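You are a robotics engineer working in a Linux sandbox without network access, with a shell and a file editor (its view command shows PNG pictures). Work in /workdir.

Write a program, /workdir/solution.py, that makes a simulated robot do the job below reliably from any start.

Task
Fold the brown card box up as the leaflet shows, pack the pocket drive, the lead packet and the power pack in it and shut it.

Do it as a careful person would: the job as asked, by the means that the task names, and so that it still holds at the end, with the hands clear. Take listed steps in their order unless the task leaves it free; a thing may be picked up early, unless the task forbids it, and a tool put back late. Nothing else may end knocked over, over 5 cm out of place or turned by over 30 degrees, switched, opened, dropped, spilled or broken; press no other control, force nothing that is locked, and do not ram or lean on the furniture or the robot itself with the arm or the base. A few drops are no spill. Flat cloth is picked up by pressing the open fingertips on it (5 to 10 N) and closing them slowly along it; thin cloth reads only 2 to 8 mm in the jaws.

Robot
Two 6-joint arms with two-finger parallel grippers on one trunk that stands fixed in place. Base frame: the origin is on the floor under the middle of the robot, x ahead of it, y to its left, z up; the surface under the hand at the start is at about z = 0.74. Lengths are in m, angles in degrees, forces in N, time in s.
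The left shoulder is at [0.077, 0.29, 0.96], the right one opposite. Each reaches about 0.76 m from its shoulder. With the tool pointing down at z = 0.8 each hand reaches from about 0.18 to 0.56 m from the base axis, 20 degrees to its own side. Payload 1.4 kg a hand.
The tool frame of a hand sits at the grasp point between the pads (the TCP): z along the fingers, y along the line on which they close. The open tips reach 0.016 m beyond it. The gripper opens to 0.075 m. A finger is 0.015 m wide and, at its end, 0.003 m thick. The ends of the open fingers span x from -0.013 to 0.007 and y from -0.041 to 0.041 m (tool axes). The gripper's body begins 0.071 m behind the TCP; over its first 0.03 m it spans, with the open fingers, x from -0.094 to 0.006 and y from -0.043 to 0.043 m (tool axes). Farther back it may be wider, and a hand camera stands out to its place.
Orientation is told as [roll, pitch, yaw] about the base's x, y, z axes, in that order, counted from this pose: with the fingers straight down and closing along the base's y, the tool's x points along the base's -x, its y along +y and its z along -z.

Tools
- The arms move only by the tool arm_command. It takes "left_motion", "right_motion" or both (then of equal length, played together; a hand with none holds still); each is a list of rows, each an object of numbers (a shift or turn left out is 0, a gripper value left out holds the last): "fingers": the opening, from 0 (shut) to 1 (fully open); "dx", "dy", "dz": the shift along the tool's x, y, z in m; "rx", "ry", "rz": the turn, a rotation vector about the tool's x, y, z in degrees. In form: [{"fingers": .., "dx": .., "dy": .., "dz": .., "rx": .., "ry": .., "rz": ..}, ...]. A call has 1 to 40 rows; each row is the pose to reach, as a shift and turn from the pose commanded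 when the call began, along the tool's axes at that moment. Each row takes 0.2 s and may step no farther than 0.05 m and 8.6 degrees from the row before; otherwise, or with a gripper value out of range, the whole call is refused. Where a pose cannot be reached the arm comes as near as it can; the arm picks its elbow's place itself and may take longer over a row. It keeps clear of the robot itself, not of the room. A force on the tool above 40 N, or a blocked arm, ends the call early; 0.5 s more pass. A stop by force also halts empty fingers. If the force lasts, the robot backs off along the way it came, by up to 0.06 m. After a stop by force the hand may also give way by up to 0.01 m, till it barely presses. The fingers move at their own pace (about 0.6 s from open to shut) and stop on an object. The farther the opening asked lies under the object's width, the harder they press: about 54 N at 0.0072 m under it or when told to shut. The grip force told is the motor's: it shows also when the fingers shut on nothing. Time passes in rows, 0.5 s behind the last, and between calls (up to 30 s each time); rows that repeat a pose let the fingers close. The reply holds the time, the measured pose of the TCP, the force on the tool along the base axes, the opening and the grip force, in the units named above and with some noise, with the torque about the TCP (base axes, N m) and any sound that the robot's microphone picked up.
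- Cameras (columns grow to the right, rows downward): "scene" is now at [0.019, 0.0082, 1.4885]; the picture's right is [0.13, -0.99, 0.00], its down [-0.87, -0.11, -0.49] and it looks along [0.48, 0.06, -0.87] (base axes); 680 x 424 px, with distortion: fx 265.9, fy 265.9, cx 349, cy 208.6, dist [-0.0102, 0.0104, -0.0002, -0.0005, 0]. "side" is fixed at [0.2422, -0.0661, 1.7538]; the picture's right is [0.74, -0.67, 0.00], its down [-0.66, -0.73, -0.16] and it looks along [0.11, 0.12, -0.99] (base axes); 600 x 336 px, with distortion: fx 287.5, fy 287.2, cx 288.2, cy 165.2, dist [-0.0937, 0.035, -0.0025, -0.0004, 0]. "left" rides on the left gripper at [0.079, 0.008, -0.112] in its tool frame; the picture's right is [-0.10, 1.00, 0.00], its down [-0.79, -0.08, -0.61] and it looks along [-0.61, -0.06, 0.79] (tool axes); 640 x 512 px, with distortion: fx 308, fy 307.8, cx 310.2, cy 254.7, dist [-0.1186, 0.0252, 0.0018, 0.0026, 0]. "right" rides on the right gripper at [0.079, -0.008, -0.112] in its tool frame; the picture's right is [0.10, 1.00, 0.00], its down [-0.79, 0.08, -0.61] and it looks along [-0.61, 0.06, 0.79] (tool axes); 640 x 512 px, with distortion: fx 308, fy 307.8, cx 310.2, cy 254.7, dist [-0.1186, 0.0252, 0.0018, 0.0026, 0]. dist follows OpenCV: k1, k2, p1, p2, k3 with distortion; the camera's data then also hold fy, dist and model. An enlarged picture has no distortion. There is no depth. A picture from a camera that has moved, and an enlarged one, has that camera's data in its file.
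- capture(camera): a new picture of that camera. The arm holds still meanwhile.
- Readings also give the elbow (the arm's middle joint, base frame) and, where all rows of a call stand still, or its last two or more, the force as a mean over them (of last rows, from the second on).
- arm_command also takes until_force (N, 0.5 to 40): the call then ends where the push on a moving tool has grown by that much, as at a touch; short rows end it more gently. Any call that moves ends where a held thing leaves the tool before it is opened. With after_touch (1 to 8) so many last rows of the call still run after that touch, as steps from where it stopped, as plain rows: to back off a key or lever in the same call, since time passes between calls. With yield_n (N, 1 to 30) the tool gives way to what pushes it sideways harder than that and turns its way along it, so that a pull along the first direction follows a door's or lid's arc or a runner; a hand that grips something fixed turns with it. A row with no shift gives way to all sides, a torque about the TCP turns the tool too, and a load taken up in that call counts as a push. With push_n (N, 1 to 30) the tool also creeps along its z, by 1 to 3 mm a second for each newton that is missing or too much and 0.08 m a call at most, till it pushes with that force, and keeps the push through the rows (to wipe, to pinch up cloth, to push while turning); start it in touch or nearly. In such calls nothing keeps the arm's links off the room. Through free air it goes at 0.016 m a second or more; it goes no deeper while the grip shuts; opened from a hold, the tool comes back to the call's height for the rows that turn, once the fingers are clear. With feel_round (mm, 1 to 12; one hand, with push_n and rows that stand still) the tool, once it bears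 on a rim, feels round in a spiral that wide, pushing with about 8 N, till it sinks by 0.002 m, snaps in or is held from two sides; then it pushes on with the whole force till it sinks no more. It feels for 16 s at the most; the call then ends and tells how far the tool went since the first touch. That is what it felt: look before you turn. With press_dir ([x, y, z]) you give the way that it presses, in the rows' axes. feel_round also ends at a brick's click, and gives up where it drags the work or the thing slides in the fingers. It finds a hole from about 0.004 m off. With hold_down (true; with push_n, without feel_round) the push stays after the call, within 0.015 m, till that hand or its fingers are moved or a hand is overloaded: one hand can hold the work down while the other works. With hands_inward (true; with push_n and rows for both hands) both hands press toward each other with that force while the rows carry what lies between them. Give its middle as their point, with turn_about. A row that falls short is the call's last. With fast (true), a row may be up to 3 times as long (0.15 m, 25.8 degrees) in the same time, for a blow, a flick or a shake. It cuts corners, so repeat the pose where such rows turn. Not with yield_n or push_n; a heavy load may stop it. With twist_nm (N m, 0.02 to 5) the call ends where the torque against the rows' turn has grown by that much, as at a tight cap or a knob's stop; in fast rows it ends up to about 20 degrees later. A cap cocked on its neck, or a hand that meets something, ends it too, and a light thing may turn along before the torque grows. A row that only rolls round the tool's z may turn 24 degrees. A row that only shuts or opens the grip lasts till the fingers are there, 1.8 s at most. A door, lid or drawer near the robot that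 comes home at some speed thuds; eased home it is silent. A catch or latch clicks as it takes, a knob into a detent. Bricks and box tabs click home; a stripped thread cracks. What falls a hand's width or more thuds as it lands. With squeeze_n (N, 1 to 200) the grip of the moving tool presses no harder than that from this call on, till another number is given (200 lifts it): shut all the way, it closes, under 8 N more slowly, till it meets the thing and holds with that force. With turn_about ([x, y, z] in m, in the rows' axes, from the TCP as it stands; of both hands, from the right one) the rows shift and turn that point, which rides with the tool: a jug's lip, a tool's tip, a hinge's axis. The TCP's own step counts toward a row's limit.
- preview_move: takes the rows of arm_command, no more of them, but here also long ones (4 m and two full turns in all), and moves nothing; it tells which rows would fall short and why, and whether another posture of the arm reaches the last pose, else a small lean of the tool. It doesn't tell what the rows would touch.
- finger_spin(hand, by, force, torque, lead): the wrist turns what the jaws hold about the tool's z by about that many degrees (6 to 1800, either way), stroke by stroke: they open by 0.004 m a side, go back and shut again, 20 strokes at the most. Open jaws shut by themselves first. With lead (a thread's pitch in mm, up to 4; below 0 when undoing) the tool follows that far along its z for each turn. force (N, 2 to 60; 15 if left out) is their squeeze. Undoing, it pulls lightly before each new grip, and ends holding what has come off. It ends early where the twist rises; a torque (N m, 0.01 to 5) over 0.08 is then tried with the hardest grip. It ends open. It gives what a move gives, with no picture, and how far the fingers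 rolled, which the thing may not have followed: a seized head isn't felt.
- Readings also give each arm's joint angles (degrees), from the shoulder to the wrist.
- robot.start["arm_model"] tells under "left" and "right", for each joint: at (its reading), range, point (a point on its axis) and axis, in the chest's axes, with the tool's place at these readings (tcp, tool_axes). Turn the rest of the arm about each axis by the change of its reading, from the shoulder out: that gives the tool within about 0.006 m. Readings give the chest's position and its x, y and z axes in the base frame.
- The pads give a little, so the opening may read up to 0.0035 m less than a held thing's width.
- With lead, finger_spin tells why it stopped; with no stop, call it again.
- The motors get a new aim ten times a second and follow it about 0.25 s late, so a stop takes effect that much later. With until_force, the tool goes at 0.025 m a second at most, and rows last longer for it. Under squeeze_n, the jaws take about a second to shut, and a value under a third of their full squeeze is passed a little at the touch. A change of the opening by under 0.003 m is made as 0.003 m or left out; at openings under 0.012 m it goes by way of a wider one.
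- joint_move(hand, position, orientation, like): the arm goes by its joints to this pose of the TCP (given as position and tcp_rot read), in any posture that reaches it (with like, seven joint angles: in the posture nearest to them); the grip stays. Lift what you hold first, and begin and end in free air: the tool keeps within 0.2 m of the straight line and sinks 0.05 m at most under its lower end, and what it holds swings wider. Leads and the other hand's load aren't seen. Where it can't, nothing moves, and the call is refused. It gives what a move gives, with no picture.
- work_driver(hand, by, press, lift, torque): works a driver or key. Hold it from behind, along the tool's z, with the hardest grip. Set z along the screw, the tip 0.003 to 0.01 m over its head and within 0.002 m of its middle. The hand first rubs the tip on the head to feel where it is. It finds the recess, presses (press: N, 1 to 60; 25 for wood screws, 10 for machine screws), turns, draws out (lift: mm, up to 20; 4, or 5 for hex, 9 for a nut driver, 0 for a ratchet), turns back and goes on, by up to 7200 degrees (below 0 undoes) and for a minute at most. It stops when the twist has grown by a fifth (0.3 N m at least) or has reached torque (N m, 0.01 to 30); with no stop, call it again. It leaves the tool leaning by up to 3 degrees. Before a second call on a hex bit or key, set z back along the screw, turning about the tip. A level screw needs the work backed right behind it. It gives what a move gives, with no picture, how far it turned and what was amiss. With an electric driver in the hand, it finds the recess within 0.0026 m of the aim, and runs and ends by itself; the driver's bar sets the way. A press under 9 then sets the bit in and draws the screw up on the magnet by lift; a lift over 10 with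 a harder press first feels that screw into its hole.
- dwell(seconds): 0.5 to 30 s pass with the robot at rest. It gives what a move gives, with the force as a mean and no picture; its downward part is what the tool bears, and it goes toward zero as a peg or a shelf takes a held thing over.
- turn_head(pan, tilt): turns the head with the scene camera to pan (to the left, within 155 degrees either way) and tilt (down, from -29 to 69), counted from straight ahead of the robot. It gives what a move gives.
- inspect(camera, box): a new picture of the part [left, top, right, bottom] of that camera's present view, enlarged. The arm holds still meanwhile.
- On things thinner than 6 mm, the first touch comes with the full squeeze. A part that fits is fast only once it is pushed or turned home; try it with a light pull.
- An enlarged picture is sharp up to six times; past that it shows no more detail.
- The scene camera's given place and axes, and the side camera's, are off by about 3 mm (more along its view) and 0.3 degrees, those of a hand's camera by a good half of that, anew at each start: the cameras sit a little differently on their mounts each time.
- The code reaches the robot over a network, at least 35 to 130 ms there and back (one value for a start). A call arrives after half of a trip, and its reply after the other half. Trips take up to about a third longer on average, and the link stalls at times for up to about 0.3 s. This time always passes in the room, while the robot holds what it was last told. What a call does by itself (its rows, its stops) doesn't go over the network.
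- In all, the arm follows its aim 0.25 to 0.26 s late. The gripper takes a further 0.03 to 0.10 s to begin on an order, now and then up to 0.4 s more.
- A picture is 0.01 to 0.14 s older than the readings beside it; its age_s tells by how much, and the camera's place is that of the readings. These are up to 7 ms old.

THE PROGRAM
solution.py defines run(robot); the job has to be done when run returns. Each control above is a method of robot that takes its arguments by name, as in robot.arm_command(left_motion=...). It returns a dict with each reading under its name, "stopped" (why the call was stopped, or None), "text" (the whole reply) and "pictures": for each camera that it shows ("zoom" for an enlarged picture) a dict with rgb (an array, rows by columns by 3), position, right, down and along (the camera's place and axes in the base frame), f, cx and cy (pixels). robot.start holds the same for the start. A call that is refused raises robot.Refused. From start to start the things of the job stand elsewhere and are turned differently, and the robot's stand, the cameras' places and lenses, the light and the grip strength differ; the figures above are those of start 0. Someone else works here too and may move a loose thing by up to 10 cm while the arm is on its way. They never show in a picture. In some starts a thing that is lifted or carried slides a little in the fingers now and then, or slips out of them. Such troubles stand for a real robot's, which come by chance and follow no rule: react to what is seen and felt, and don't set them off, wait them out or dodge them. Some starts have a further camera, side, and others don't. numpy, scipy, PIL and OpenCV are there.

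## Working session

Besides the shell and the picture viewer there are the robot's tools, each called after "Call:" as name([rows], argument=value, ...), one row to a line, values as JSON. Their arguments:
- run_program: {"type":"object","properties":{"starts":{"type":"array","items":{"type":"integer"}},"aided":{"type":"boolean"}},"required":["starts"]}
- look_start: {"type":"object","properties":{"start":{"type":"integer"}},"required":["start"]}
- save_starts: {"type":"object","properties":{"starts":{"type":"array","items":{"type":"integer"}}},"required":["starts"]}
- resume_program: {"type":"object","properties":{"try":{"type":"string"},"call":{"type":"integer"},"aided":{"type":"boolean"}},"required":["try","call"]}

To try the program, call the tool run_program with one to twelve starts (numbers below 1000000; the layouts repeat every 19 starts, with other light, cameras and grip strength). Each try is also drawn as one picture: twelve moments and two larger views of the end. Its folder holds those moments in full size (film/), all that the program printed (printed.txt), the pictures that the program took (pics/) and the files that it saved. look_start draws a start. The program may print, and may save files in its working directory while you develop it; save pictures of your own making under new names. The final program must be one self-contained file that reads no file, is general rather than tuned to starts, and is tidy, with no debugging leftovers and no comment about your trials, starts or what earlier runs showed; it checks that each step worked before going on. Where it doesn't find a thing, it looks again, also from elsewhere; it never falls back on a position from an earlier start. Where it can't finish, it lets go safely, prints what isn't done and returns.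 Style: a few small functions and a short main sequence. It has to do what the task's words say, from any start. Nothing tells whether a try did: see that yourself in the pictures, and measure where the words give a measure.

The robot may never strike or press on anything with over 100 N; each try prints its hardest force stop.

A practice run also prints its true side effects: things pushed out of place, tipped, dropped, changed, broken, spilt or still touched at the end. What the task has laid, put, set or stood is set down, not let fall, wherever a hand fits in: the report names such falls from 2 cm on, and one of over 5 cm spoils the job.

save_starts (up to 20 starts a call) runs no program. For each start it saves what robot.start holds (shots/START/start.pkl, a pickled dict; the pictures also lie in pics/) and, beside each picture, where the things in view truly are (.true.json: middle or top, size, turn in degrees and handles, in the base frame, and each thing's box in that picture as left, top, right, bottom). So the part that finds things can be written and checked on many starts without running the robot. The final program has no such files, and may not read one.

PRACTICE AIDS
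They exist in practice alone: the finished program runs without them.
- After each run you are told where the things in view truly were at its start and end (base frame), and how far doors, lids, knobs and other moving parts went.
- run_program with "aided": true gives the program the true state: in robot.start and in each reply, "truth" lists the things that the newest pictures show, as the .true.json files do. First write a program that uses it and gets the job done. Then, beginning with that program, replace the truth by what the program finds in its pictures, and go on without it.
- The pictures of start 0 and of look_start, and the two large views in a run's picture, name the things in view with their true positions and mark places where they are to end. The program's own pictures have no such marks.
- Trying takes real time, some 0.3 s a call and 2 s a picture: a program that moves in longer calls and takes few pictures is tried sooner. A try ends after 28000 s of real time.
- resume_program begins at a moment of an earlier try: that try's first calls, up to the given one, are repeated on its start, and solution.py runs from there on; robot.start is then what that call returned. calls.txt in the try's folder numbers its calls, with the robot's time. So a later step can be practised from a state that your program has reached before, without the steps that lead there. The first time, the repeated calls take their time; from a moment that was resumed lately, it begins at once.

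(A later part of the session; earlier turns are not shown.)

```bash
cd /workdir; cat dev/src/60_main.py; cat solution.py; cat dev/aid.py; cat dev/mock.py
```

```text
# ---------------------------------------------------------------- the job

EAR_YAW, FRONT_YAW = 4, 50

def work_place(rig, yaw):
    """A pose for the box, turned by yaw, that keeps it on the mat and off the leaflet."""
    near, far, right, left = rig.mat
    length = card_corners(flat_box(flat_pose(0, 0, yaw)))[..., 0].max()
    x = min(max(0.385, near + 0.12), far - length - 0.02)
    return flat_pose(x, (right + left) / 2, yaw)


def room_round(rig, name, frame):
    """A thing's distances there from the card as it lies, from its work places and from the other things."""
    half = rig.things[name][1]
    points = carry(frame, list(itertools.product(*(np.linspace(-h, h, 5) for h in half[:2]), [0])))
    groups = [panel_blocks(rig.box).values(),
              [block for yaw in (EAR_YAW, FRONT_YAW) for block in panel_blocks(flat_box(work_place(rig, yaw))).values()],
              [block for other, block in rig.things.items() if other != name]]
    return np.array([min(block_distance(points * (1, 1, 0) + TABLE * Z, block).min() for block in group) for group in groups])


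def make_room(rig):
    """Set the things that lie near the card at the mat's edges."""
    near, far, right, left = rig.mat
    wanted = np.array([0.05, 0.055, 0.02])
    for name in list(rig.things) * 2:
        frame = rig.things[name][0]
        hand, edge = ('left', left) if frame[1, 3] > rig.place[1, 3] else ('right', right)
        lack = (wanted - room_round(rig, name, frame)).max()
        goals = []
        for x in np.arange(max(near + 0.06, 0.26), far - 0.08, 0.01):
            goal = flat_pose(x, edge - SIGN[hand] * 0.003, 0)
            room = room_round(rig, name, goal)
            if room[[0, 2]].min() > 0.012 and max((wanted - room).max(), 0) < lack - 0.008:
                goals.append((max((wanted - room).max(), 0) + 0.02 * abs(x - 0.36 + 0.08 * SIGN[hand]), len(goals), goal))
        if goals:
            move_thing(rig, hand, name, [goal for *_, goal in sorted(goals)[:5]], 0.015)


def ear_edges(ear):
    x, s = np.sign(PANELS[ear][3][0])
    tip = np.abs(PANELS[ear][3][:, 0]).max()
    return [((x * tip, s * 0.111), (x, 0)), ((x * tip, s * 0.117), (x, 0)), ((x * (tip - 0.008), s * 0.132), (x * 0.46, s * 0.89))]


def fold_back_ear(rig, hand):
    ear, s = f'{hand} back ear', SIGN[hand]
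    if rig.box[ear] < 10:
        pry(rig, hand, ear, [(0.111, 0.1328 * s)], (0.46, 0.89 * s))
    else:
        fold(rig, hand, ear, ear_edges(ear), bending(rig.box, ear, 160, 20), 2)
    observe(rig, ear)


def fold_front_ear(rig, hand):
    ear, side, s = f'{hand} front ear', f'{hand} side', SIGN[hand]
    if rig.box[side] < 15:
        raise_side(rig, hand, 60, 0.5)
        observe(rig, side)
    else:
        fold(rig, hand, ear, ear_edges(ear), bending(rig.box, ear, 160, 20), 2)
        observe(rig, ear)


def prepare(rig):
    for hand in HANDS:
        rig.jump(hand, rig.arms[hand].joints_for(rest_pose(hand)))
    find_blank(rig)
    find_mat(rig)
    find_things(rig, THINGS)
    for hand in HANDS:
        calibrate(rig, hand)
    rig.play()


HANDLE = 'left back ear'


def tip_front(rig):
    tip_floor(rig, 'left', HANDLE, [ear_spot(HANDLE)], ('front wall', [(-0.087, -y) for y in (0, 0.025, 0.05)]), 48, 2.5, 3)


def tip_side(rig):
    tip_floor(rig, 'left', HANDLE, [ear_spot(HANDLE)], ('right side', [(x, -0.113) for x in (0, -0.025, 0.025)]), 52, 1.8, 3)


def fold_side(rig, angle):
    edges = [((x, -0.1394), (0, -1)) for x in (0, -0.03, 0.03)]
    fold(rig, 'right', 'right side', edges, bending(rig.box, 'right side', angle, 20), 5.5)


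def fold_ear(rig, hand, end, angle):
    ear, side = f'{hand} {end} ear', f'{hand} side'
    states = bending(rig.box, ear, angle, 20)
    states[2:] = [{**state, side: min(state[side], 80)} for state in states[2:]]
    fold(rig, hand, ear, ear_edges(ear), states, 1.5)


def crease_top(rig, hand):
    s = SIGN[hand]
    states = through({**rig.box, 'front wall': 0, 'wall top': 12, 'inner wall': 10}, FRONT[1:],
                     (30, 12), (50, 12), (70, 12))
    fold(rig, hand, 'inner wall', [((-0.1675, y * s), (-1, 0)) for y in (0.06, 0.045)], states, 5,
         held=('front wall', [(-0.087, -y * s) for y in (0, 0.025, 0.04)]), touch=FRONT)


def fold_on_lid(rig, hand, panel, angle=160):
    s = np.sign(PANELS[panel][1][1])
    edges = ([((0.2894, y), (1, 0)) for y in (0, 0.05, -0.05)] + [((0.281, 0.078 * s), (0.29, 0.96 * s)) for s in (1, -1)]
             if panel == 'flap' else [((x, 0.1266 * s), (0, s)) for x in (0.19, 0.22)] + [((0.238, 0.118 * s), (0.94, 0.35 * s))])
    states = bending({**rig.box, 'back wall': 0, 'lid': 0, panel: max(rig.box[panel], 22)}, panel, angle, 20)
    spots = [(0.17, 0), (0.15, 0.04), (0.15, -0.04)] if panel == 'flap' else [(0.185, 0), (0.185, -0.04 * s), (0.15, 0), (0.22, 0)]
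    fold(rig, hand, panel, edges, states, 9, held=('lid', spots))


def side_spots(hand):
    return [(x, 0.127 * SIGN[hand]) for x in (-0.03, 0.01)]


def tip_back(rig, hand, side):
    tip_floor(rig, hand, f'{side} side', side_spots(side), ('back wall', [(0.09, 0), (0.09, 0.02), (0.09, -0.02)]), 40, 2, 2,
              (f'{side} front ear',))


def lid_edges():
    return [((0.2537, y), (1, 0)) for y in (0, 0.04, -0.04)]


def raise_back(rig, hand):
    fold(rig, hand, 'lid', lid_edges(), through(rig.box, ('back wall', 'lid'), *[(a, a / 9) for a in (30, 45, 60, 75, 90)]), 2, 2,
         touch=('flap',))


def move_by_ear(rig, hand, goal):
    ear = f'{hand} back ear'
    move_box(rig, hand, ear, [ear_spot(ear)], goal)
    observe(rig)


def keep_at(rig, done, action, *arguments, tries=4):
    """Repeat an action until it has had its effect."""
    for _ in range(tries):
        if done():
            return
        action(rig, *arguments)
    if not done():
        raise Setback(f'{action.__name__} {arguments}')


def fold_ears(rig):
    first = 'left' if yaw_of(rig.place) > 0 else 'right'
    keep_at(rig, lambda: rig.box[f'{first} back ear'] > 75, fold_back_ear, first)
    move_by_ear(rig, first, work_place(rig, EAR_YAW))
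    make_room(rig)
    keep_at(rig, lambda: rig.box[f'{OTHER[first]} back ear'] > 75, fold_back_ear, OTHER[first])
    keep_at(rig, lambda: rig.box['left front ear'] > 75, fold_front_ear, 'left')
    keep_at(rig, lambda: rig.box['right side'] > 15, fold_front_ear, 'right')
    move_by_ear(rig, 'left', work_place(rig, FRONT_YAW))
    keep_at(rig, lambda: rig.box['right front ear'] > 75, fold_front_ear, 'right')
import sys; sys.path.insert(0,'/workdir/dev')
from aid import *
import aid
def run(robot):
    rig=begin(robot,'/workdir/runs/033_start2/state_145.pkl',keep=True); rig.n=184
    path, openings, points, states = plan_roll(rig, 'right')
    hold = plan_upright(rig, 'left', 'left', rig.box, swept(rig, 'right', path, 0.03))
    rig.aim={'right':rig.arms['right'].joints_for(shifted(path[-2],-28*FLEX*Z),-28*Z),'left':rig.arms['left'].joints_for(shifted(hold[-2],-18*FLEX*Z),-18*Z,PINCH)}; rig.opening={'left':0,'right':0}
    h='right'; home=path[-2]
    def rep(tag):
        rig.wait(0.5); shot(rig,tag,('scene',),centre=(-0.07,0.03,0.02),half=0.06); print('     w',rig.reading['right_width'],'tip',carry(inv(rig.place)@rig.tool(h),TIP)*1e3,rig.reading['right_contact_force'],rig.clicks)
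    try:
        rig.add(h,home,0.003,force=-10*Z); rig.play(); rep('less')
        rig.stay(h,4,0); rig.play(squeeze_n=6); rep('sq6')
        rig.stay(h,4,0.013); rig.play(); rep('open13')
        rig.add(h,home,0.003,0.025); rig.play(); rep('open25')
        rig.add(h,raised(home,0.06),0.015); rig.stay(h,3,0); rig.play()
        top=set_on(home,TABLE+0.0451)
        for F in (10,25):
            press(rig,h,top,F); rig.queue['left']=[]; rig.play(); rep(f'top{F}')
            rig.add(h,raised(top,0.01),0.005); rig.play(); rep('off')
        let_go(rig,'left',hold[-2]); park(rig,'left','right')
        shot(rig,'end',('scene','left','right')); rig.box.update(dict.fromkeys(FRONT+('left side','right side','left front ear','right front ear'),90)); observe(rig)
    except Setback as e: print('SETBACK',e); save(rig)
"""practice only: truth and printing"""
import pickle, sys, time
import sol
from sol import *
np.set_printoptions(precision=1,suppress=True,linewidth=200)
ITEMS={'pocket drive':(0.098,0.054,0.017),'lead packet':(0.1,0.042,0.022),'power pack':(0.06,0.042,0.026)}
SH=lambda n:''.join(w[0] for w in n.split()) if ' ' in n else n
def truth(r):
    B=None;ang={};things={};z=None
    for t in r.get('truth') or []:
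        n=t['name'].replace('brown card box ','').replace('lid wing','wing').replace('lid flap','flap')
        if n=='brown card box': B=flat_pose(*t['centre'][:2],t['yaw']+90); z=(t['centre'][2],t['tilt'])
        elif 'now' in t: ang[n]=t['now']
        elif n in ITEMS: things[n]=(pose(turn(Z,t['yaw']),t['centre']),np.array(ITEMS[n])/2)
    return B,ang,things,z
def fmt(x):
    if isinstance(x,(float,np.floating)): return f'{x:.2f}' if abs(x)<2 else f'{x:.1f}'
    return str(x)
VERBOSE=False
def describe(rig,tool):
    L=inv(rig.place)@tool; f=lambda v:','.join(str(int(round(x))) for x in v)
    return f'up {f(-L[:2,2]*100)} cam {f(L[:2,0]*100)} tip {f(carry(L,TIP)*1e3)}'
def trace(*a):
    if a[0]=='observe':
        rig=a[1]; B,ang,_,z=truth(rig.reading); t=f'{rig.n} SEEN {a[2]:.2f} '+angles_text(rig.box)+f' at {rig.place[:2,3]*1e3} {yaw_of(rig.place):.1f}'
        bad={k:v for k,v in ang.items() if abs(v-rig.box[k])>3}
        if bad: t+=' TRUE '+' '.join(f'{SH(k)}={v:.0f}' for k,v in bad.items())
        print(t); save(rig)
    elif a[0]=='plan': print(f'  plan {a[2][0]} {SH(a[3])} {a[4]:.0f}',describe(a[1],a[5][2]),'|',a[6] is not None and describe(a[1],a[6]))
    elif a[0]=='push':
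        if VERBOSE: print('   push',*map(fmt,a[1:]))
    else: print(*map(fmt,a))
def angles_text(ang): return ' '.join(f'{SH(k)}={v:.0f}' for k,v in sorted(ang.items()) if k!='floor' and abs(v)>2.5)
def say(rig,tag,r=None):
    B,ang,_,z=truth(r or rig.reading); t=f'{rig.n} {tag}: TRUE '+angles_text(ang)
    if B is not None and rig.box:
        D=inv(rig.place)@B; t+=f' box {D[:2,3]*1e3} {yaw_of(D):.0f}'+(f' {z}' if z[1] or z[0]>0.7425 else '')
    print(t)
def save(rig):
    pickle.dump({k:v for k,v in rig.__dict__.items() if k not in('robot','note','reading')},open(f'state_{rig.n}.pkl','wb'))
def begin(robot,state=None,keep=False):
    if state:
        rig=Rig.__new__(Rig); rig.__dict__.update(pickle.load(open(state,'rb'))); rig.robot=robot; rig.queue={h:[] for h in HANDS}; rig.reading=robot.start if 'left_position' in robot.start else robot.dwell(seconds=0.5); rig.n+='left_position' not in robot.start
    else:
        rig=Rig(robot); rig.n=0
    def note(r):
        Rig.note(rig,r); rig.n+=1
        for l in r['text'].split('\n'):
            if any(w in l for w in('sound','click','thud','heard')): print('   ',rig.n,l[:200])
        return r
    rig.note=note; sol.TRACE=trace
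    if True:
        plain=sol.take_view
        def kept(rig,camera,points):
            v=plain(rig,camera,points); rig.n+=1
            if not keep: return v
            balls=np.concatenate([rig.arms[h].balls(rig.tool(h),rig.opening[h])[1] for h in HANDS])
            lens=dict(v.lens); lens['rgb']=cv2.imencode('.png',lens['rgb'])[1]
            pickle.dump(dict(name=camera,lens=lens,camera=v.camera,balls=balls,box=rig.box and dict(rig.box),things=dict(rig.things),truth=rig.reading.get('truth')),open(f'view_{rig.n:04d}.pkl','wb'))
            return v
        sol.take_view=kept
    return rig
def load_view(path):
    d=pickle.load(open(path,'rb')); d['lens']['rgb']=cv2.imdecode(d['lens']['rgb'],1)
    return View(d['lens'],d['camera'],d['balls']),d
def overlay(view,box,blocks=(),scale=1):
    im=view.lens['rgb'][:,:,::-1].copy(); im[np.isnan(view.colour[...,0]),0]=160
    im=cv2.resize(im,None,fx=scale,fy=scale,interpolation=cv2.INTER_CUBIC)
    shown,_,px,nn=visible_edges(view,panel_frames(box),blocks)
    good=np.nan_to_num(edge_strength(view,px,nn,2)).max(1)>0.35
    for p,g in zip(px[shown],good[shown]): cv2.circle(im,tuple(((p+.5)*scale).astype(int).tolist()),1,(0,255,255) if g else (0,0,255),-1)
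    for c in block_corners(blocks): cv2.polylines(im,[cv2.convexHull((view.pixels(c)*scale).astype(np.int32))],True,(255,0,255),1)
    return im
def shot(rig,tag,cams=('scene',),centre=(-0.06,0,0.03),half=0.12):
    """zoomed pictures of the box, saved as shot_N_tag_cam.png"""
    P=square(rig.place@pose(place=centre),half,0.02)
    for cam in cams:
        if cam=='side' and 'side' not in rig.lenses: continue
        frame=rig.head if cam=='scene' else given_camera(rig.lenses['side']) if cam=='side' else rig.arms[cam].camera(rig.joints(cam))
        lens=rig.lenses[cam]; px=project(lens,frame,P); size=np.array(lens['rgb'].shape[1::-1])
        h=size*min((np.ptp(px,axis=0)/size).max()*0.5,0.5); m=np.clip((px.min(0)+px.max(0))/2,h,size-h)
        r=rig.robot.inspect(camera=cam,box=np.r_[m-h,m+h].astype(int).tolist()); rig.n+=1
        cv2.imwrite(f'shot_{rig.n:03d}_{tag}_{cam}.png',r['pictures']['zoom']['rgb'][:,:,::-1])
    say(rig,tag,r)
def filming(rig,cams=('scene',),**k):
    """a picture after each push"""
    def tr(*a):
        trace(*a)
        if a[0] in('push','rolled'): shot(rig,f'{a[0]}',cams,**k)
    sol.TRACE=tr
"""offline planning checks"""
import sys; sys.path.insert(0,'/workdir/dev')
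from aid import *
import json
def layout(s):
    st=pickle.load(open(f'/workdir/shots/{s}/start.pkl','rb')); t=json.load(open(f'/workdir/shots/{s}/pics/000_scene.true.json')); t=t if isinstance(t,list) else t['things']
    rig=Rig(type('R',(),{'start':st})); place,_,rig.things,_=truth({'truth':t}); rig.box=flat_box(place)
    C=card_corners(rig.box); fence_mat(rig,C[...,0].min(),max(C[...,0].max()+0.01,0.64),place[1,3]-0.255,place[1,3]+0.255)
    return rig
def attempt(f,*a,**k):
    try: return f'{f(*a,**k)[0]:4.0f}'
    except Setback: return '   -'
def blame(rig,hand,path,opening,states,touch=()):
    """worst obstacle at each step of a path"""
    slack,balls=rig.arms[hand].balls(path,opening); out=[]
    margin=np.r_[np.clip(0.002-(hand_balls(0)[:,2]-TIP[2])*0.16,0,0.02),[0.025]*6]
    for k in range(len(path)):
        blocks={**rig.fixtures,**rig.things,**panel_blocks(states[min(k,len(states)-1)])}; w=(-9,)
        for n,b in blocks.items():
            d=1-(block_distance(balls[k,:,:3],b)-balls[k,:,3])/margin
            if n in touch: d[:FINGER_BALLS]=0
            elif n=='table' or n in PANELS and abs(b[0][2,3]-TABLE)<CARD: d[:FINGER_BALLS]-=0.003/margin[:FINGER_BALLS]
            if d.max()>w[0]: w=(d.max(),SH(str(n)),d.argmax()-FINGER_BALLS)
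        out.append(f'{w[0]:.1f}:{w[1]}#{w[2]}' if w[0]>0 else '.')
    return f'slack {slack.min():.0f} '+' '.join(out)
class Fake:
    """a robot that goes exactly where it is told; counts time"""
    def __init__(s,start):
        s.start=start; s.t=0; s.T={h:pose(Rotation.from_euler('xyz',start[f'{h}_tcp_rot'],degrees=True).as_matrix()@DOWN,start[f'{h}_position']) for h in HANDS}; s.w={h:.075 for h in HANDS}; s.log=[]
    def reply(s):
        r={'text':'','stopped':None,'t':s.t}
        for h in HANDS: r[f'{h}_position']=s.T[h][:3,3]; r[f'{h}_tcp_rot']=Rotation.from_matrix(s.T[h][:3,:3]@DOWN).as_euler('xyz',degrees=True); r[f'{h}_width']=s.w[h]; r[f'{h}_contact_force']=[0,0,0]
        return r
    def dwell(s,seconds): s.t+=seconds+.6; return s.reply()
    def joint_move(s,hand,position,orientation,**k):
        s.T[hand]=pose(Rotation.from_euler('xyz',orientation,degrees=True).as_matrix()@DOWN,position); s.t+=1; return s.reply()
    def arm_command(s,**k):
        ns=set()
        for h in HANDS:
            rows=k.get(f'{h}_motion')
            if rows is None: continue
            ns.add(len(rows)); P=np.eye(4)
            for r in rows:
                Q=twist([r['dx'],r['dy'],r['dz'],*np.radians([r['rx'],r['ry'],r['rz']])]); m=mismatch(Q,P); P=Q
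                assert np.linalg.norm(m[:3])<=.05 and np.degrees(np.linalg.norm(m[3:]))<=8.6 and 0<=r['fingers']<=1,m
            s.T[h]=s.T[h]@P; s.w[h]=rows[-1]['fingers']*.075
        assert len(ns)==1 and 0<min(ns)<=40,ns
        s.t+=.2*min(ns)+.6; return s.reply()
def faked(s):
    rig=layout(s); rig.robot=Fake(rig.robot.start)
    for h in HANDS: rig.jump(h,rig.arms[h].joints_for(rest_pose(h)))
    return rig
def canon(cx,cy,yaw=0,**ang):
    rig=faked(0); rig.box={**flat_box(flat_pose(cx,cy,yaw)),**ang}; fence_mat(rig,cx-0.17,max(cx+0.3,0.64),cy-0.255,cy+0.255)
    for n,(u,v) in {'pocket drive':(-0.02,-0.25),'lead packet':(0.12,-0.25),'power pack':(0.05,0.25)}.items():
        rig.things[n]=flat_pose(cx+u,cy+v,0,TABLE+rig.things[n][1][2]),rig.things[n][1]
    rig.robot.t=0; sol.TRACE=trace
    return rig
def go(f,rig,*a,**k):
    t=rig.robot.t; t0=time.time()
    try: f(rig,*a,**k); print(f'      sim {rig.robot.t-t:.0f}s cpu {time.time()-t0:.1f}')
    except Setback as e: print('  SETBACK',e)
EARS={f'{h} {e} ear':90 for h in HANDS for e in('front','back')}
def cost(f,rig,*a,**k):
    """planning only"""
    class Done(Exception): pass
    def tr(*x):
        if x[0]=='plan': raise Done(x[4],x)
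    sol.TRACE=tr
    try: f(rig,*a,**k); return '  ok'
    except Done as e: return f'{e.args[0]:4.0f}'
    except Setback: return '   -'
def posed(cx,cy,yaw,far=0.65,**ang):
    rig=canon(cx,cy,yaw,**ang); rig.things={}; rig.fixtures['leaflet']=between((max(far,card_corners(rig.box)[...,0].max()+.01),-1,0),(2,1,1.2)); del rig.fixtures['poster']; return rig
```

```bash
cd /workdir; cat dev/src/40_vision.py
```

```text
# ---------------------------------------------------------------- seeing

def project(lens, camera, points):
    local = (points - camera[:3, 3]) @ camera[:3, :3]
    return local[..., :2] / np.maximum(local[..., 2:], 0.01) * lens['f'] + (lens['cx'], lens['cy'])


class View:
    """A picture as brightness, redness and yellowness beyond the mat's; blank behind the arms."""

    def __init__(self, picture, camera, balls):
        self.lens, self.camera = picture, camera
        logs = np.log(cv2.GaussianBlur(picture['rgb'].astype(np.float32), (0, 0), 0.9) + 6)
        self.colour = logs @ np.float32([[1 / 3, 1, 0], [1 / 3, -1, 1], [1 / 3, 0, -1]])
        green = (self.colour[..., 2] - self.colour[..., 1] > 0.17) & (self.colour[..., 1] < 0) & (self.colour[..., 0] > 4)
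        self.colour -= np.median(self.colour[green], 0) if green.mean() > 0.02 else np.float32((4.8, -0.18, 0.06))
        depths = (balls[:, :3] - camera[:3, 3]) @ camera[:3, 2]
        for ball, depth in zip(balls, depths):
            if depth > 2.5 * ball[3] + 0.02:
                centre = self.pixels(ball[:3]).astype(int).tolist()
                cv2.circle(self.colour, centre, int((ball[3] + 0.003) / depth * picture['f']), [np.nan] * 3, -1)

    def pixels(self, points):
        return project(self.lens, self.camera, points)

    def sample(self, pixels):
        return cv2.remap(self.colour, pixels.astype(np.float32), None, cv2.INTER_LINEAR, borderValue=[np.nan] * 3)


def take_view(rig, camera, points):
    """A picture of the part of a camera's field that holds these points."""
    frame = rig.head if camera == 'scene' else rig.arms[camera].camera(rig.joints(camera))
    lens = rig.lenses[camera]
    pixels, size = project(lens, frame, points), np.array(lens['rgb'].shape[1::-1])
    half = size * min((np.ptp(pixels, axis=0) / size).max() * 0.55, 0.5)
    middle = np.clip((pixels.min(0) + pixels.max(0)) / 2, half, size - half)
    reply = rig.robot.inspect(camera=camera, box=np.r_[middle - half, middle + half].astype(int).tolist())
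    balls = np.concatenate([rig.arms[hand].balls(rig.tool(hand), rig.opening[hand])[1] for hand in HANDS])
    return View(reply['pictures']['zoom'], frame, balls)


def outline_samples(step=0.005):
    """Points along each panel's outline, with the panel's number and the outward direction."""
    samples = []
    for number, (*_, outline) in enumerate(PANELS.values()):
        sense = np.sign(cv2.contourArea(outline.astype(np.float32), True))
        for a, b in zip(outline, np.roll(outline, -1, 0)):
            count = int(np.linalg.norm(b - a) / step)
            outward = unit(((b - a)[1], (a - b)[0], 0)) * sense
            samples += [(number, (*(a + (b - a) * (k + 0.5) / count), CARD / 2), outward) for k in range(count)]
    return [np.array(column) for column in zip(*samples)]


OWNER, OUTLINE, OUTWARD = outline_samples()


def outline_points(frames, local=OUTLINE):
    frames = np.array(list(frames.values()))[OWNER]
    return np.einsum('nij,nj->ni', frames[:, :3, :3], local) + frames[:, :3, 3]


def visible_edges(view, frames, blockers):
    """Which outline samples show as edges, where on the card they lie, their pixels and normals."""
    axes = np.array(list(frames.values()))[OWNER, :3, :3]
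    points, outward = outline_points(frames), np.einsum('nij,nj->ni', axes, OUTWARD)
    sight = view.camera[:3, 3] - points
    face = np.sign((sight * axes[:, :, 2]).sum(1)) * ((sight * outward).sum(1) < 0)
    local = OUTLINE + np.outer(face, Z * CARD / 2)
    blocks = [panel_block(name, frame) for name, frame in frames.items()] + list(blockers)
    into, halves = inv(np.array([block[0] for block in blocks])), np.array([block[1] for block in blocks])[:, None]
    covered = (np.abs(carry(into, points + outward * 0.0035)) < halves).all(-1)
    start = carry(into, points + unit(sight) * 0.005)
    ray = carry(into, view.camera[:3, 3])[:, None] - start + 1e-12
    a, b = (halves - start) / ray, (-halves - start) / ray
    covered |= np.maximum(np.minimum(a, b).max(-1), 0) < np.minimum(np.maximum(a, b).min(-1), 1)
    covered[OWNER, np.arange(len(OWNER))] = False
    points = outline_points(frames, local)
    pixels = view.pixels(points)
    along = view.pixels(points + np.cross(axes[:, :, 2], outward) * 0.001) - pixels
    normals = unit(along[:, ::-1] * (1, -1) + 1e-9)
    normals *= np.sign((normals * (view.pixels(points + outward * 0.001) - pixels)).sum(1))[:, None]
    return ~covered.any(0), local, pixels, normals


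def like_card(colour):
    return ramp(np.abs(colour[..., 1] - 0.38), 0.17, 0.11) * ramp(colour[..., 2], 0.04, 0.12)


def edge_strength(view, pixels, normals, reach):
    """For each whole offset along the normals, how much the picture looks like an edge of card."""
    offsets = np.arange(-reach - 3, reach + 4)
    colours = view.sample(pixels[:, None] + normals[:, None] * offsets[:, None])
    step = np.linalg.norm((colours[:, 2:-4] - colours[:, 4:-2]) * (0.6, 2, 1), axis=-1)
    return like_card(colours[:, :-6]) * step / (step + 0.12)


def fit_edges(views, scene, spread, reaches, blockers=()):
    """Fit the values that `scene` turns into panel frames; also give the share of edges found."""
    values = np.zeros(len(spread))
    for reach in reaches:
        frames, matches, expected = scene(values), [], 0
        for view in views:
            shown, local, pixels, normals = visible_edges(view, frames, blockers)
            strength = edge_strength(view, pixels, normals, reach)
            shown &= np.isfinite(strength[:, reach])
            strength = np.nan_to_num(strength)
            best = (strength * (1 - 0.3 * np.linspace(-1, 1, 2 * reach + 1) ** 2))[:, 1:-1].argmax(1) + 1
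            before, peak, after = np.take_along_axis(strength, best[:, None] + [-1, 0, 1], 1).T
            offset = best - reach + np.clip((before - after) / (2 * (before + after - 2 * peak) - 1e-6), -1, 1)
            found = shown & (peak > 0.35)
            matches.append((view, found, local, (pixels + normals * offset[:, None])[found], normals[found]))
            expected += shown.sum()

        def residual(values):
            frames = scene(values)
            return np.concatenate([((view.pixels(outline_points(frames, local)[found]) - goal) * normals).sum(1)
                                   for view, found, local, goal, normals in matches])

        misfit, scale = residual(values), reach / 3
        slope = np.array([residual(values + step) - misfit for step in np.diag(spread) * 1e-3]).T * 1e3
        change = np.zeros(len(spread))
        for _ in range(5):
            weight = 0.1 / (scale ** 2 + (misfit + slope @ change) ** 2)
            change = -np.linalg.solve(slope.T @ (slope * weight[:, None]) + np.eye(len(spread)),
                                      slope.T @ (weight * misfit) + values / spread)
        values = values + change * spread
    return values, (np.abs(misfit + slope @ change) < 2).sum() / max(expected, 1)


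def edge_score(views, frames, blockers, reach=2):
    """How well the pictures bear out the edges of these panel frames."""
    score = 0
    for view in views:
        shown, _, pixels, normals = visible_edges(view, frames, blockers)
        score += np.nansum(edge_strength(view, pixels, normals, reach).max(1)[shown] - 0.4)
    return score


def locate(view, parts, near, reach, turns, step):
    """The level pose around `near` at which each part's silhouette stands out most in its likeness."""
    size = int((max(np.linalg.norm(corners, axis=-1).max() for _, corners in parts) * 1.2 + 0.03) / step)
    count, eye, results = int(reach / step), view.camera[:3, 3], []
    axis = np.arange(-size - count, size + count + 1) * step
    ground = np.stack(np.meshgrid(axis + near[0, 3], axis + near[1, 3], [TABLE]), -1)[:, :, 0]
    colours = view.sample(view.pixels(ground))
    pictures = [np.nan_to_num(likeness(colours)).astype(np.float32) for likeness, _ in parts]
    for angle in turns:
        fit = 1
        for picture, (_, corners) in zip(pictures, parts):
            points = carry(near @ pose(turn(Z, angle)), corners)
            shadows = eye + (points - eye) * (TABLE - eye[2]) / (points[..., 2:] - eye[2])
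            mask = np.zeros((2 * size + 1,) * 2, np.float32)
            for shadow in np.round(((shadows - near[:3, 3])[..., :2] / step + size) * 8).astype(np.int32):
                cv2.fillConvexPoly(mask, cv2.convexHull(shadow), 1.0, shift=3)
            ring = cv2.dilate(mask, np.ones((2 * round(0.006 / step) + 1,) * 2)) - mask
            fit = fit * np.maximum(cv2.matchTemplate(picture, mask / mask.sum() - ring / ring.sum(), cv2.TM_CCORR), 0)
        _, score, _, (column, row) = cv2.minMaxLoc(fit)
        results.append((score, (column - count) * step, (row - count) * step, angle))
    score, x, y, angle = max(results)
    return shifted(near @ pose(turn(Z, angle)), (x, y, 0)), score


def ramp(value, none, full):
    return np.clip((value - none) / (full - none), 0, 1)


def like_mat(colour):
    return ramp(np.hypot(colour[..., 1], colour[..., 2]), 0.14, 0.08)


def like_orange(colour):
    return ramp(colour[..., 1], 0.45, 0.6) * ramp(colour[..., 2], 0.2, 0.35)


def like_blue(colour):
    return ramp(colour[..., 1], -0.15, -0.4) * ramp(colour[..., 2], -0.2, -0.45)


def like_plain(colour):
    return ramp(np.hypot(colour[..., 1] - 0.15, colour[..., 2] + 0.08), 0.2, 0.1)


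def like_white(colour):
    return like_plain(colour) * ramp(colour[..., 0], -0.7, 0.4)


def like_black(colour):
    return np.maximum(like_plain(colour) * 0.4, ramp(colour[..., 0], -0.2, -1.4)) * (1 - like_orange(colour))


def slab(low, high, width, bottom, top):
    return np.array([list(itertools.product((low, high), (-width / 2, width / 2), (bottom, top)))]) / 1000


# Each thing's size, the score from which it counts as seen, and the parts that it is known by.
THINGS = {
    'pocket drive': ((0.098, 0.054, 0.017), 0.05, [(like_orange, slab(-48, 48, 53, 2, 16)),
                                                   (like_plain, slab(-40, 40, 42, 17, 17))]),
    'lead packet': ((0.1, 0.042, 0.022), 0.05, [(like_white, slab(-28, 50, 42, 0, 22)),
                                                (like_blue, slab(-50, -28, 42, 22, 22))]),
    'power pack': ((0.06, 0.042, 0.026), 0.05, [(like_black, slab(-30, 30, 42, 0, 26)),
                                                (like_white, slab(-21, 21, 24, 26, 26))])}


def square(frame, half, height=0.0):
    return frame[:3, 3] + np.array(list(itertools.product((-half, half), (-half, half), (0, height))))


def spot_thing(view, name, near, reach):
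    """A thing's pose on its base and its score, searched around a pose."""
    for reach, turns, step in ((reach, range(0, 360, 8), 0.003), (0.012, range(-8, 9, 2), 0.001)):
        near, score = locate(view, THINGS[name][2], near, reach, turns, step)
    return near, score


def find_blank(rig):
    """Find the flat blank and, by it, how the head's camera truly sits."""
    ahead = flat_pose(0.42, 0, 0)
    view = take_view(rig, 'scene', square(ahead, 0.33))
    rough = locate(view, [(like_card, card_corners(flat_box(np.eye(4))))], ahead, 0.2, range(-42, 43, 3), 0.003)[0]
    view = take_view(rig, 'scene', card_corners(flat_box(rough)).reshape(-1, 3))
    values, share = fit_edges([view], lambda values: panel_frames(flat_box(rough @ twist(values))),
                              [0.02, 0.02, 0.006, 0.006, 0.006, 0.1], (16, 10, 6, 4, 3), [rig.fixtures['plate']])
    if share < 0.6:
        raise Setback('the flat box is not in view')
    seen = rough @ twist(values)
    rig.box = flat_box(flat_pose(seen[0, 3], seen[1, 3], yaw_of(seen)))
    rig.head = rig.place @ inv(seen) @ rig.head
    return share


def fence_mat(rig, near, far, right, left):
    """Note the free part of the mat, and keep the hands off what stands round it."""
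    rig.mat = near, far, right, left
    rig.fixtures.update(leaflet=between((far, -1, 0), (2, 1, 1.2)),
                        poster=between((far - 0.05, left + 0.02, 0), (2, 1, 1.2)),
                        leads=between((0, left + 0.04, 0), (2, 1, TABLE + 0.01)),
                        hub=between((0, left + 0.14, 0), (2, 1, TABLE + 0.1)))


def find_mat(rig):
    """Measure the mat between its side edges and up to the leaflet behind the blank."""
    corners = card_corners(rig.box).reshape(-1, 3)
    xs, ys = (rig.place[i, 3] + np.arange(low, 0.42, 0.002) for i, low in enumerate((-0.1, -0.42)))
    ground = np.stack(np.meshgrid(xs, ys, [TABLE], indexing='ij'), -1)[:, :, 0]
    view = take_view(rig, 'scene', ground[::20, ::20].reshape(-1, 3))
    green = like_mat(view.sample(view.pixels(ground))) > 0.5
    across = ys[green[xs < corners[:, 0].max()].mean(0) > 0.15]
    middle = np.median(across[[0, -1]]) if len(across) else np.nan
    if not 0.45 < np.ptp(across if len(across) else 0) < 0.57:
        raise Setback('the mat is not in view')
    bare = green[:, np.abs(ys - middle) < 0.18].mean(1) < 0.15
    far = xs[(bare & (xs > corners[:, 0].max() - 0.01)).argmax()]
    fence_mat(rig, corners[:, 0].min(), max(far, corners[:, 0].max()), across[0], across[-1])
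    TRACE('mat', np.array(rig.mat) * 1e3)


def sighting(rig, hand, search):
    """The joints and the true pose of a hand's camera, measured on the flat blank."""
    view = take_view(rig, hand, card_corners(rig.box).reshape(-1, 3))

    def scene(values):
        return panel_frames(flat_box(view.camera @ twist(values) @ inv(view.camera) @ rig.place))

    starts = [np.radians((0, 0, 0, a, b, 0)) for a, b in itertools.product(np.arange(-search, search + 1), repeat=2)]
    first = max(starts, key=lambda values: edge_score([view], scene(values), (), 5))
    values, share = fit_edges([view], lambda values: scene(values + first), [0.012] * 3 + [0.05] * 3,
                              (24, 16, 12, 8, 6, 4, 3, 3), [rig.fixtures['plate']])
    return (rig.joints(hand), view.camera @ inv(twist(values + first))), share


def survey_poses(rig, hand, count=7):
    """Widely different tool poses from which a hand's camera sees the blank."""
    arm = rig.arms[hand]
    tools = pose(orientations(45)[0], carry(rig.place, (0.03, 0.03 * SIGN[hand], 0)), carry(arm.mount, (0, -0.09, 0.3)))
    slack, balls = arm.balls(tools, MAX_OPENING)
    tools = tools[(slack > 10) & ((tools @ arm.mount)[:, 2, 2] < -0.4)
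                  & (crowding(balls, obstacles(rig, rig.box), others=standing(rig, OTHER[hand])) <= 0)]
    joints = arm.inverse(tools)[0] * (2, 2, 2, 1, 1, 0.6)
    picks = [np.linalg.norm(joints - joints.mean(0), axis=1).argmin()]
    while len(picks) < count:
        picks.append(np.linalg.norm(joints[:, None] - joints[picks], axis=-1).min(1).argmax())
    return tools[picks[:1] + sorted(picks[1:], key=lambda k: SIGN[hand] * joints[k, 5])]


def calibrate(rig, hand):
    """Learn where a hand truly is for its readings, by looking at the blank from several poses."""
    samples = []
    for tool in survey_poses(rig, hand):
        travel(rig, hand, tool)
        rig.play()
        sample, share = sighting(rig, hand, 3 if samples else 8)
        TRACE('sight', share, mismatch(sample[1], rig.arms[hand].camera(sample[0])) * 1e3)
        if share > 0.6:
            samples.append(sample)
            misfits = rig.arms[hand].calibrate(samples)
    TRACE('misfits', misfits * 1e3, rig.arms[hand].errors * 1e3)
    travel(rig, hand, rest_pose(hand))
    if len(samples) < 4:
        raise Setback(f'the {hand} hand does not see the box')


def observe(rig, *creases):
    """Measure where the box is and how far its creases are bent; the named ones may be anywhere."""
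    corners = card_corners(rig.box).reshape(-1, 3)
    points = np.concatenate([corners + 0.03 * sense for sense in (1, -1)] + [square(rig.place, 0.1, 0.07)])
    views = [take_view(rig, camera, points) for camera in ('scene',) + HANDS]
    blockers = [rig.fixtures['plate'], *rig.things.values()]

    def changed(values):
        return {'floor': rig.place @ flat_pose(*values[:3], 0),
                **{name: rig.box[name] + change for name, change in zip(CREASES, values[3:])}}

    def refine(bend, reaches):
        values, share = fit_edges(views, lambda values: panel_frames(changed(values)),
                                  [0.01, 0.01, 3] + [bend] * len(CREASES), reaches, blockers)
        rig.box = changed(values)
        return share

    refine(0.5, (16, 10, 6))
    for crease in creases:
        rig.box[crease] = max(range(0, 121, 3), key=lambda angle: edge_score(
            views, panel_frames({**rig.box, crease: angle}), blockers))
    share = refine(6, (8, 5, 4, 3))
    TRACE('observe', rig, share)
    return share


def find_things(rig, names):
    view = take_view(rig, 'scene', square(rig.place @ pose(place=0.08 * X), 0.34))
    for name in names:
        size, least, _ = THINGS[name]
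        frame, score = spot_thing(view, name, rig.place @ pose(place=0.08 * X), 0.36)
        TRACE('thing', name, score, frame[:2, 3] * 1e3, yaw_of(frame))
        if score < least:
            raise Setback(f'the {name} is not in view')
        rig.things[name] = shifted(frame, Z * size[2] / 2), np.array(size) / 2
```

```bash
cd /workdir; ls runs/036_start2/; cat /tmp/t7.py; cat dev/sheet.py; tail -5 runs/036_start2/calls.txt
```

```text
calls.txt
film
film.png
pics
printed.txt
shot_187_less_scene.png
shot_190_sq6_scene.png
shot_193_open13_scene.png
shot_196_open25_scene.png
shot_200_top10_scene.png
shot_203_off_scene.png
shot_206_top25_scene.png
shot_209_off_scene.png
shot_211_end_scene.png
shot_212_end_left.png
shot_213_end_right.png
solution.py
state_216.pkl
view_0214.pkl
view_0215.pkl
view_0216.pkl
import sys; sys.path.insert(0,'/workdir/dev')
from mock import *
TRAY={**EARS,**dict.fromkeys(FRONT+('left side','right side'),90)}
def at(mx,my,yaw,**k):
    p=flat_pose(mx,my,yaw)@pose(place=(-0.107,0,0)); return posed(p[0,3],p[1,3],yaw,**{**TRAY,**k})
print('mx yaw | tip L/l L/r R/l R/r | lw L R | rw L R | flap L R | raise L R')
for yaw in map(float,sys.argv[1].split(',')):
  for mx in map(float,sys.argv[2].split(',')):
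    my=float(sys.argv[3]); t=time.time()
    a=[cost(tip_back,at(mx,my,yaw),h,s) for h in HANDS for s in HANDS]
    b=[cost(fold_on_lid,at(mx,my,yaw,**{'back wall':15}),h,p,155) for p in('left wing','right wing','flap') for h in HANDS]
    c=[cost(raise_back,at(mx,my,yaw,**{'back wall':15,'left wing':88,'right wing':88,'flap':90}),h) for h in HANDS]
    print(mx,yaw,'|',*a,'|',*b[:2],'|',*b[2:4],'|',*b[4:],'|',*c,f'  {time.time()-t:.0f}s',flush=True)
import sys,cv2,numpy as np,glob
# sheet.py out cols scale [x0 y0 x1 y1|-] files...
out,cols,sc=sys.argv[1],int(sys.argv[2]),float(sys.argv[3]); crop=sys.argv[4]; fs=sys.argv[5:]
ims=[]
for f in fs:
    im=cv2.imread(f)
    if crop!='-': a,b,c,d=map(int,crop.split(',')); im=im[b:d,a:c]
    im=cv2.resize(im,None,fx=sc,fy=sc,interpolation=cv2.INTER_CUBIC if sc>1 else cv2.INTER_AREA)
    im=((im/255.)**0.8*255).astype(np.uint8); cv2.putText(im,f.split('/')[-1][:-4],(3,14),0,0.5,(0,255,255),1); ims.append(im)
H,W=max(i.shape[0] for i in ims),max(i.shape[1] for i in ims)
ims=[cv2.copyMakeBorder(i,0,H-i.shape[0],0,W-i.shape[1],0) for i in ims]
while len(ims)%cols: ims.append(np.zeros_like(ims[0]))
cv2.imwrite(out,np.vstack([np.hstack(ims[i:i+cols]) for i in range(0,len(ims),cols)]))
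212 440.1 s inspect
213 440.1 s inspect
214 440.2 s inspect
215 440.3 s inspect
216 440.4 s inspect
```

View /workdir/start0/pics/000_scene.png

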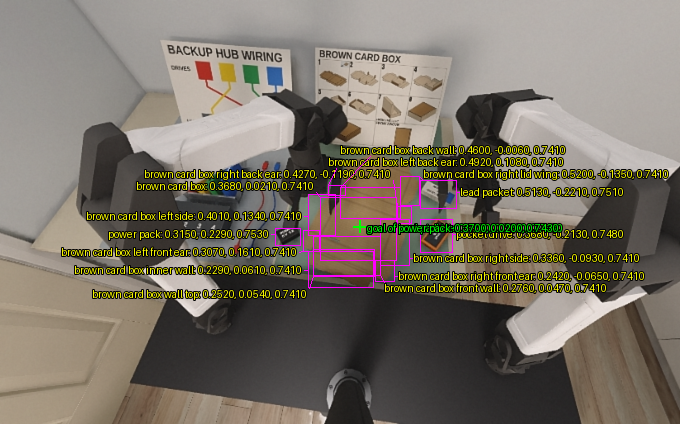

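```bash
cd /workdir; python dev/sheet.py /tmp/a.png 3 0.7 - runs/036_start2/shot_21[123]*; ls runs/002*/ runs/002*/pics | head -40; ls /tmp/*.png | head -30
```

```text
runs/002_start0/:
calls.txt
film
film.png
pics
printed.txt
solution.py

runs/002_start0/pics:
000_left.json
000_left.png
000_right.json
000_right.png
000_scene.json
000_scene.png
000_side.json
000_side.png
002_scene.json
002_scene.png
003_zoom.json
003_zoom.png
004_zoom.json
004_zoom.png
005_zoom.json
005_zoom.png
006_zoom.json
006_zoom.png
007_zoom.json
007_zoom.png
008_zoom.json
008_zoom.png
009_zoom.json
009_zoom.png
/tmp/a.png
/tmp/hp.png
/tmp/lay.png
/tmp/m0.png
/tmp/m1.png
/tmp/m2.png
/tmp/m3.png
/tmp/o0.png
/tmp/o1.png
/tmp/o2.png
/tmp/o3.png
/tmp/o4.png
/tmp/o5.png
/tmp/s.png
/tmp/top.png
```

View /tmp/a.png

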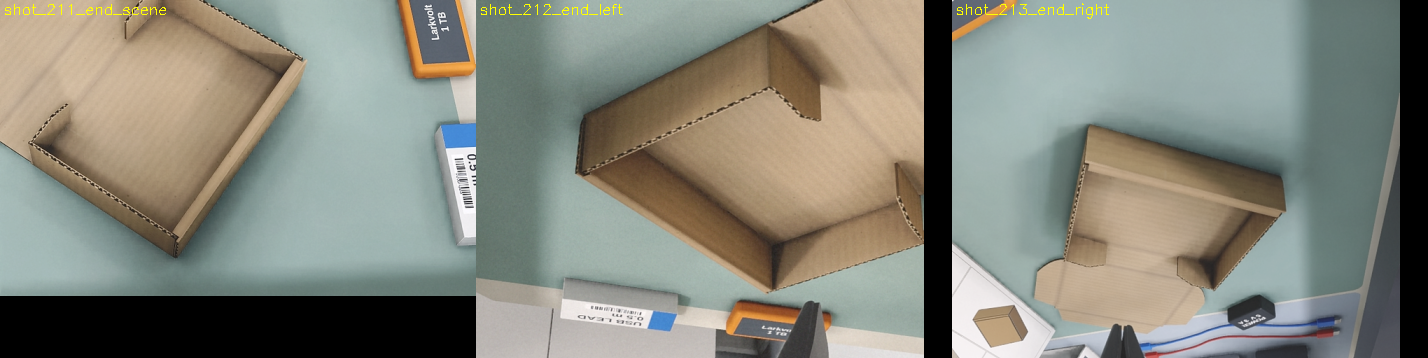

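```bash
cd /workdir; python dev/sheet.py /tmp/a.png 4 0.5 - runs/002_start0/pics/00[3-9]_zoom.png
```

```text
(no output)
```

View /tmp/a.png

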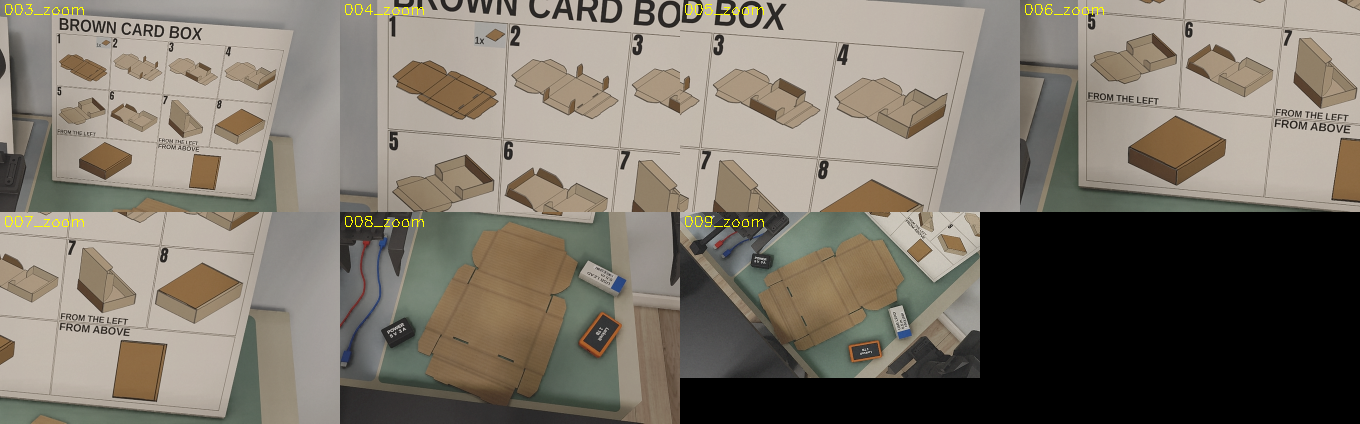

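```bash
cd /workdir; cat runs/035_start2/solution.py; cat runs/035_start2/printed.txt | head -40; cat runs/036_start2/printed.txt | head -40; ls runs
```

```text
import sys; sys.path.insert(0,'/workdir/dev')
from aid import *
import aid
def run(robot):
    rig=begin(robot,'/workdir/runs/033_start2/state_145.pkl',keep=True); rig.n=170
    path, openings, points, states = plan_roll(rig, 'right')
    hold = plan_upright(rig, 'left', 'left', rig.box, swept(rig, 'right', path, 0.03))
    rig.aim={'right':rig.arms['right'].joints_for(path[-2]),'left':rig.arms['left'].joints_for(shifted(hold[-2],-18*FLEX*Z),-18*Z,PINCH)}; rig.opening={'left':0,'right':0}
    h='right'; home=path[-2]
    def rep(tag):
        rig.wait(0.5); shot(rig,tag,('scene',),centre=(-0.07,0.03,0.02),half=0.06); print('     w',rig.reading['right_width'],'tip',carry(inv(rig.place)@rig.tool(h),TIP)*1e3,rig.reading['right_contact_force'],rig.clicks)
    try:
        rep('start')
        rig.stay(h,4,0); rig.play(squeeze_n=12); rep('sq12')
        for F in (10,20,28):
            rig.add(h,shifted(home,-Z*F*FLEX),0.003,force=-F*Z); rig.play(); rep(f'down{F}')
        for a in (5,10):
            R=pose(turn(rig.place[:3,1],a)@home[:3,:3],carry(home,TIP),TIP)
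            rig.add(h,shifted(R,-Z*20*FLEX),0.003,force=-20*Z); rig.play(); rep(f'tilt{a}')
        rig.add(h,home,0.003); rig.play(); rep('back')
        rig.stay(h,4,0.014); rig.play(); rep('open14')
        rig.stay(h,4,0.025); rig.play(); rep('open25')
    except Setback as e: print('SETBACK',e); save(rig)
  plan r fw 20 up -13,0 cam 0,100 tip -145,0,44 | False
  plan l lbe 26 up 0,38 cam 0,92 tip 71,80,31 | False
172 start: TRUE fw=90 iw=110 lbe=90 lfe=90 ls=92 rfe=90 rs=88 wt=70 box [ 4.3 -2. ] 0
     w 0.0084 tip [-70.7   2.5  10.6] [-2.2, -0.9, 12.2] 0
175 sq12: TRUE fw=90 iw=110 lbe=90 lfe=90 ls=92 rfe=90 rs=88 wt=70 box [ 4.3 -2. ] 0
     w 0.009 tip [-70.6   3.1  10.6] [-1.5, -1.9, 11.0] 0
178 down10: TRUE fw=90 iw=103 lbe=90 lfe=90 ls=92 rfe=90 rs=88 wt=77 box [ 4.3 -2. ] 0
     w 0.009 tip [-71.1   1.8   7.8] [-0.7, -0.8, 20.9] 0
181 down20: TRUE fw=90 iw=101 lbe=90 lfe=90 ls=92 rfe=90 rs=89 wt=80 box [ 5.  -2.8] 0
     w 0.0093 tip [-71.2  -1.5  -0.1] [-3.3, 0.6, 17.4] 0
184 down28: TRUE fw=90 iw=101 lbe=90 lfe=90 ls=92 rfe=90 rs=89 wt=80 box [ 5.  -2.8] 0
     w 0.0093 tip [-71.   -1.4  -0.9] [-1.2, -0.7, 26.0] 0
    185 heard: click, click
187 tilt5: TRUE fw=91 iw=101 lbe=90 lfe=90 ls=92 rfe=90 rs=89 wt=80 box [ 5.  -2.8] 0
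     w 0.0102 tip [-70.3   0.6   0.1] [-3.7, -4.6, 17.5] 1
190 tilt10: TRUE fw=91 iw=101 lbe=90 lfe=90 ls=92 rfe=90 rs=89 wt=80 box [ 5.  -2.8] 0
     w 0.0138 tip [-71.3   1.    1.1] [-4.0, -4.9, 18.5] 1
193 back: TRUE fw=90 iw=101 lbe=90 lfe=90 ls=92 rfe=90 rs=89 wt=80 box [ 5.  -2.8] 0 (0.742, 1)
     w 0.0093 tip [-70.2  -0.2   4.1] [1.4, 1.8, -2.0] 1
196 open14: TRUE fw=90 iw=99 lbe=90 lfe=90 ls=92 rfe=90 rs=89 wt=80 box [ 5.  -2.8] 0
     w 0.0141 tip [-70.4  -0.2   4.9] [2.4, 1.6, -0.9] 1
199 open25: TRUE fw=90 iw=99 lbe=90 lfe=90 ls=92 rfe=90 rs=89 wt=80 box [ 5.  -2.8] 0
     w 0.0252 tip [-69.3  -0.2   5.7] [-0.4, -0.3, 0.5] 1
  plan r fw 20 up -13,0 cam 0,100 tip -145,0,44 | False
  plan l lbe 26 up 0,38 cam 0,92 tip 71,80,31 | False
187 less: TRUE fw=90 iw=101 lbe=90 lfe=90 ls=92 rbe=84 rs=89 wt=80 box [ 5.  -2.8] 0
     w 0.0093 tip [-70.5  -1.    1.4] [1.5, 1.7, -1.5] 0
190 sq6: TRUE fw=90 iw=101 lbe=90 lfe=90 ls=92 rbe=84 rs=89 wt=80 box [ 4.2 -3.4] 0
     w 0.0093 tip [-70.5  -1.2   1.4] [0.7, 0.9, -0.6] 0
193 open13: TRUE fw=90 iw=99 lbe=90 lfe=90 ls=92 rbe=84 rs=89 wt=80 box [ 4.2 -3.4] 0
     w 0.0132 tip [-71.   -3.4   1.4] [1.3, 1.4, -1.1] 0
196 open25: TRUE fw=89 iw=99 lbe=90 lfe=90 ls=92 rbe=84 rs=89 wt=80 box [ 4.2 -3.4] 0
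     w 0.0252 tip [-71.2  -0.2   5.5] [0.8, 0.7, -1.1] 0
    198 heard: click, click
200 top10: TRUE fw=89 iw=98 lbe=90 lfe=90 ls=92 rbe=84 rs=89 wt=81 box [ 4.2 -3.4] 0
     w 0.0006 tip [-70.2  -0.9  44.4] [-1.4, -1.4, 10.4] 1
203 off: TRUE fw=89 iw=98 lbe=90 lfe=90 ls=92 rbe=84 rs=89 wt=81 box [ 4.2 -3.4] 0
     w 0.0009 tip [-70.7  -1.1  54.4] [2.3, 0.6, -0.8] 1
206 top25: TRUE fw=90 iw=95 lbe=90 lfe=90 ls=92 rbe=84 rs=89 wt=84 box [ 4.2 -3.4] 0
     w 0.0006 tip [-70.1  -3.4  43.3] [-1.2, -0.2, 19.4] 1
209 off: TRUE fw=89 iw=95 lbe=90 lfe=90 ls=92 rbe=84 rs=89 wt=84 box [ 4.2 -3.4] 0
     w 0.0009 tip [-69.3  -1.6  55.1] [2.1, 0.8, -0.8] 1
213 end: TRUE fw=89 iw=95 rs=89 wt=84 box [ 4.  -4.8] 0
216 SEEN 0.85 fw=89 iw=90 lbe=88 lfe=90 ls=93 rbe=83 rfe=91 rs=89 rw=3 wt=84 at [365.2 -46. ] 51.8 TRUE iw=95
002_start0
003_start13
004_start13
005_start0
006_start0
007_start0
008_start0
009_start0
010_start0
011_start0
012_start0
013_start0
014_start0
015_start0
016_start0
017_start0
018_start0
019_start0
020_start0
021_start0
022_start0
023_start0
023_start2
024_start0
025_start0
026_start2
027_start2
028_start2
029_start2
030_start2
031_start2
032_start2
033_start2
034_start2
035_start2
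036_start2
```

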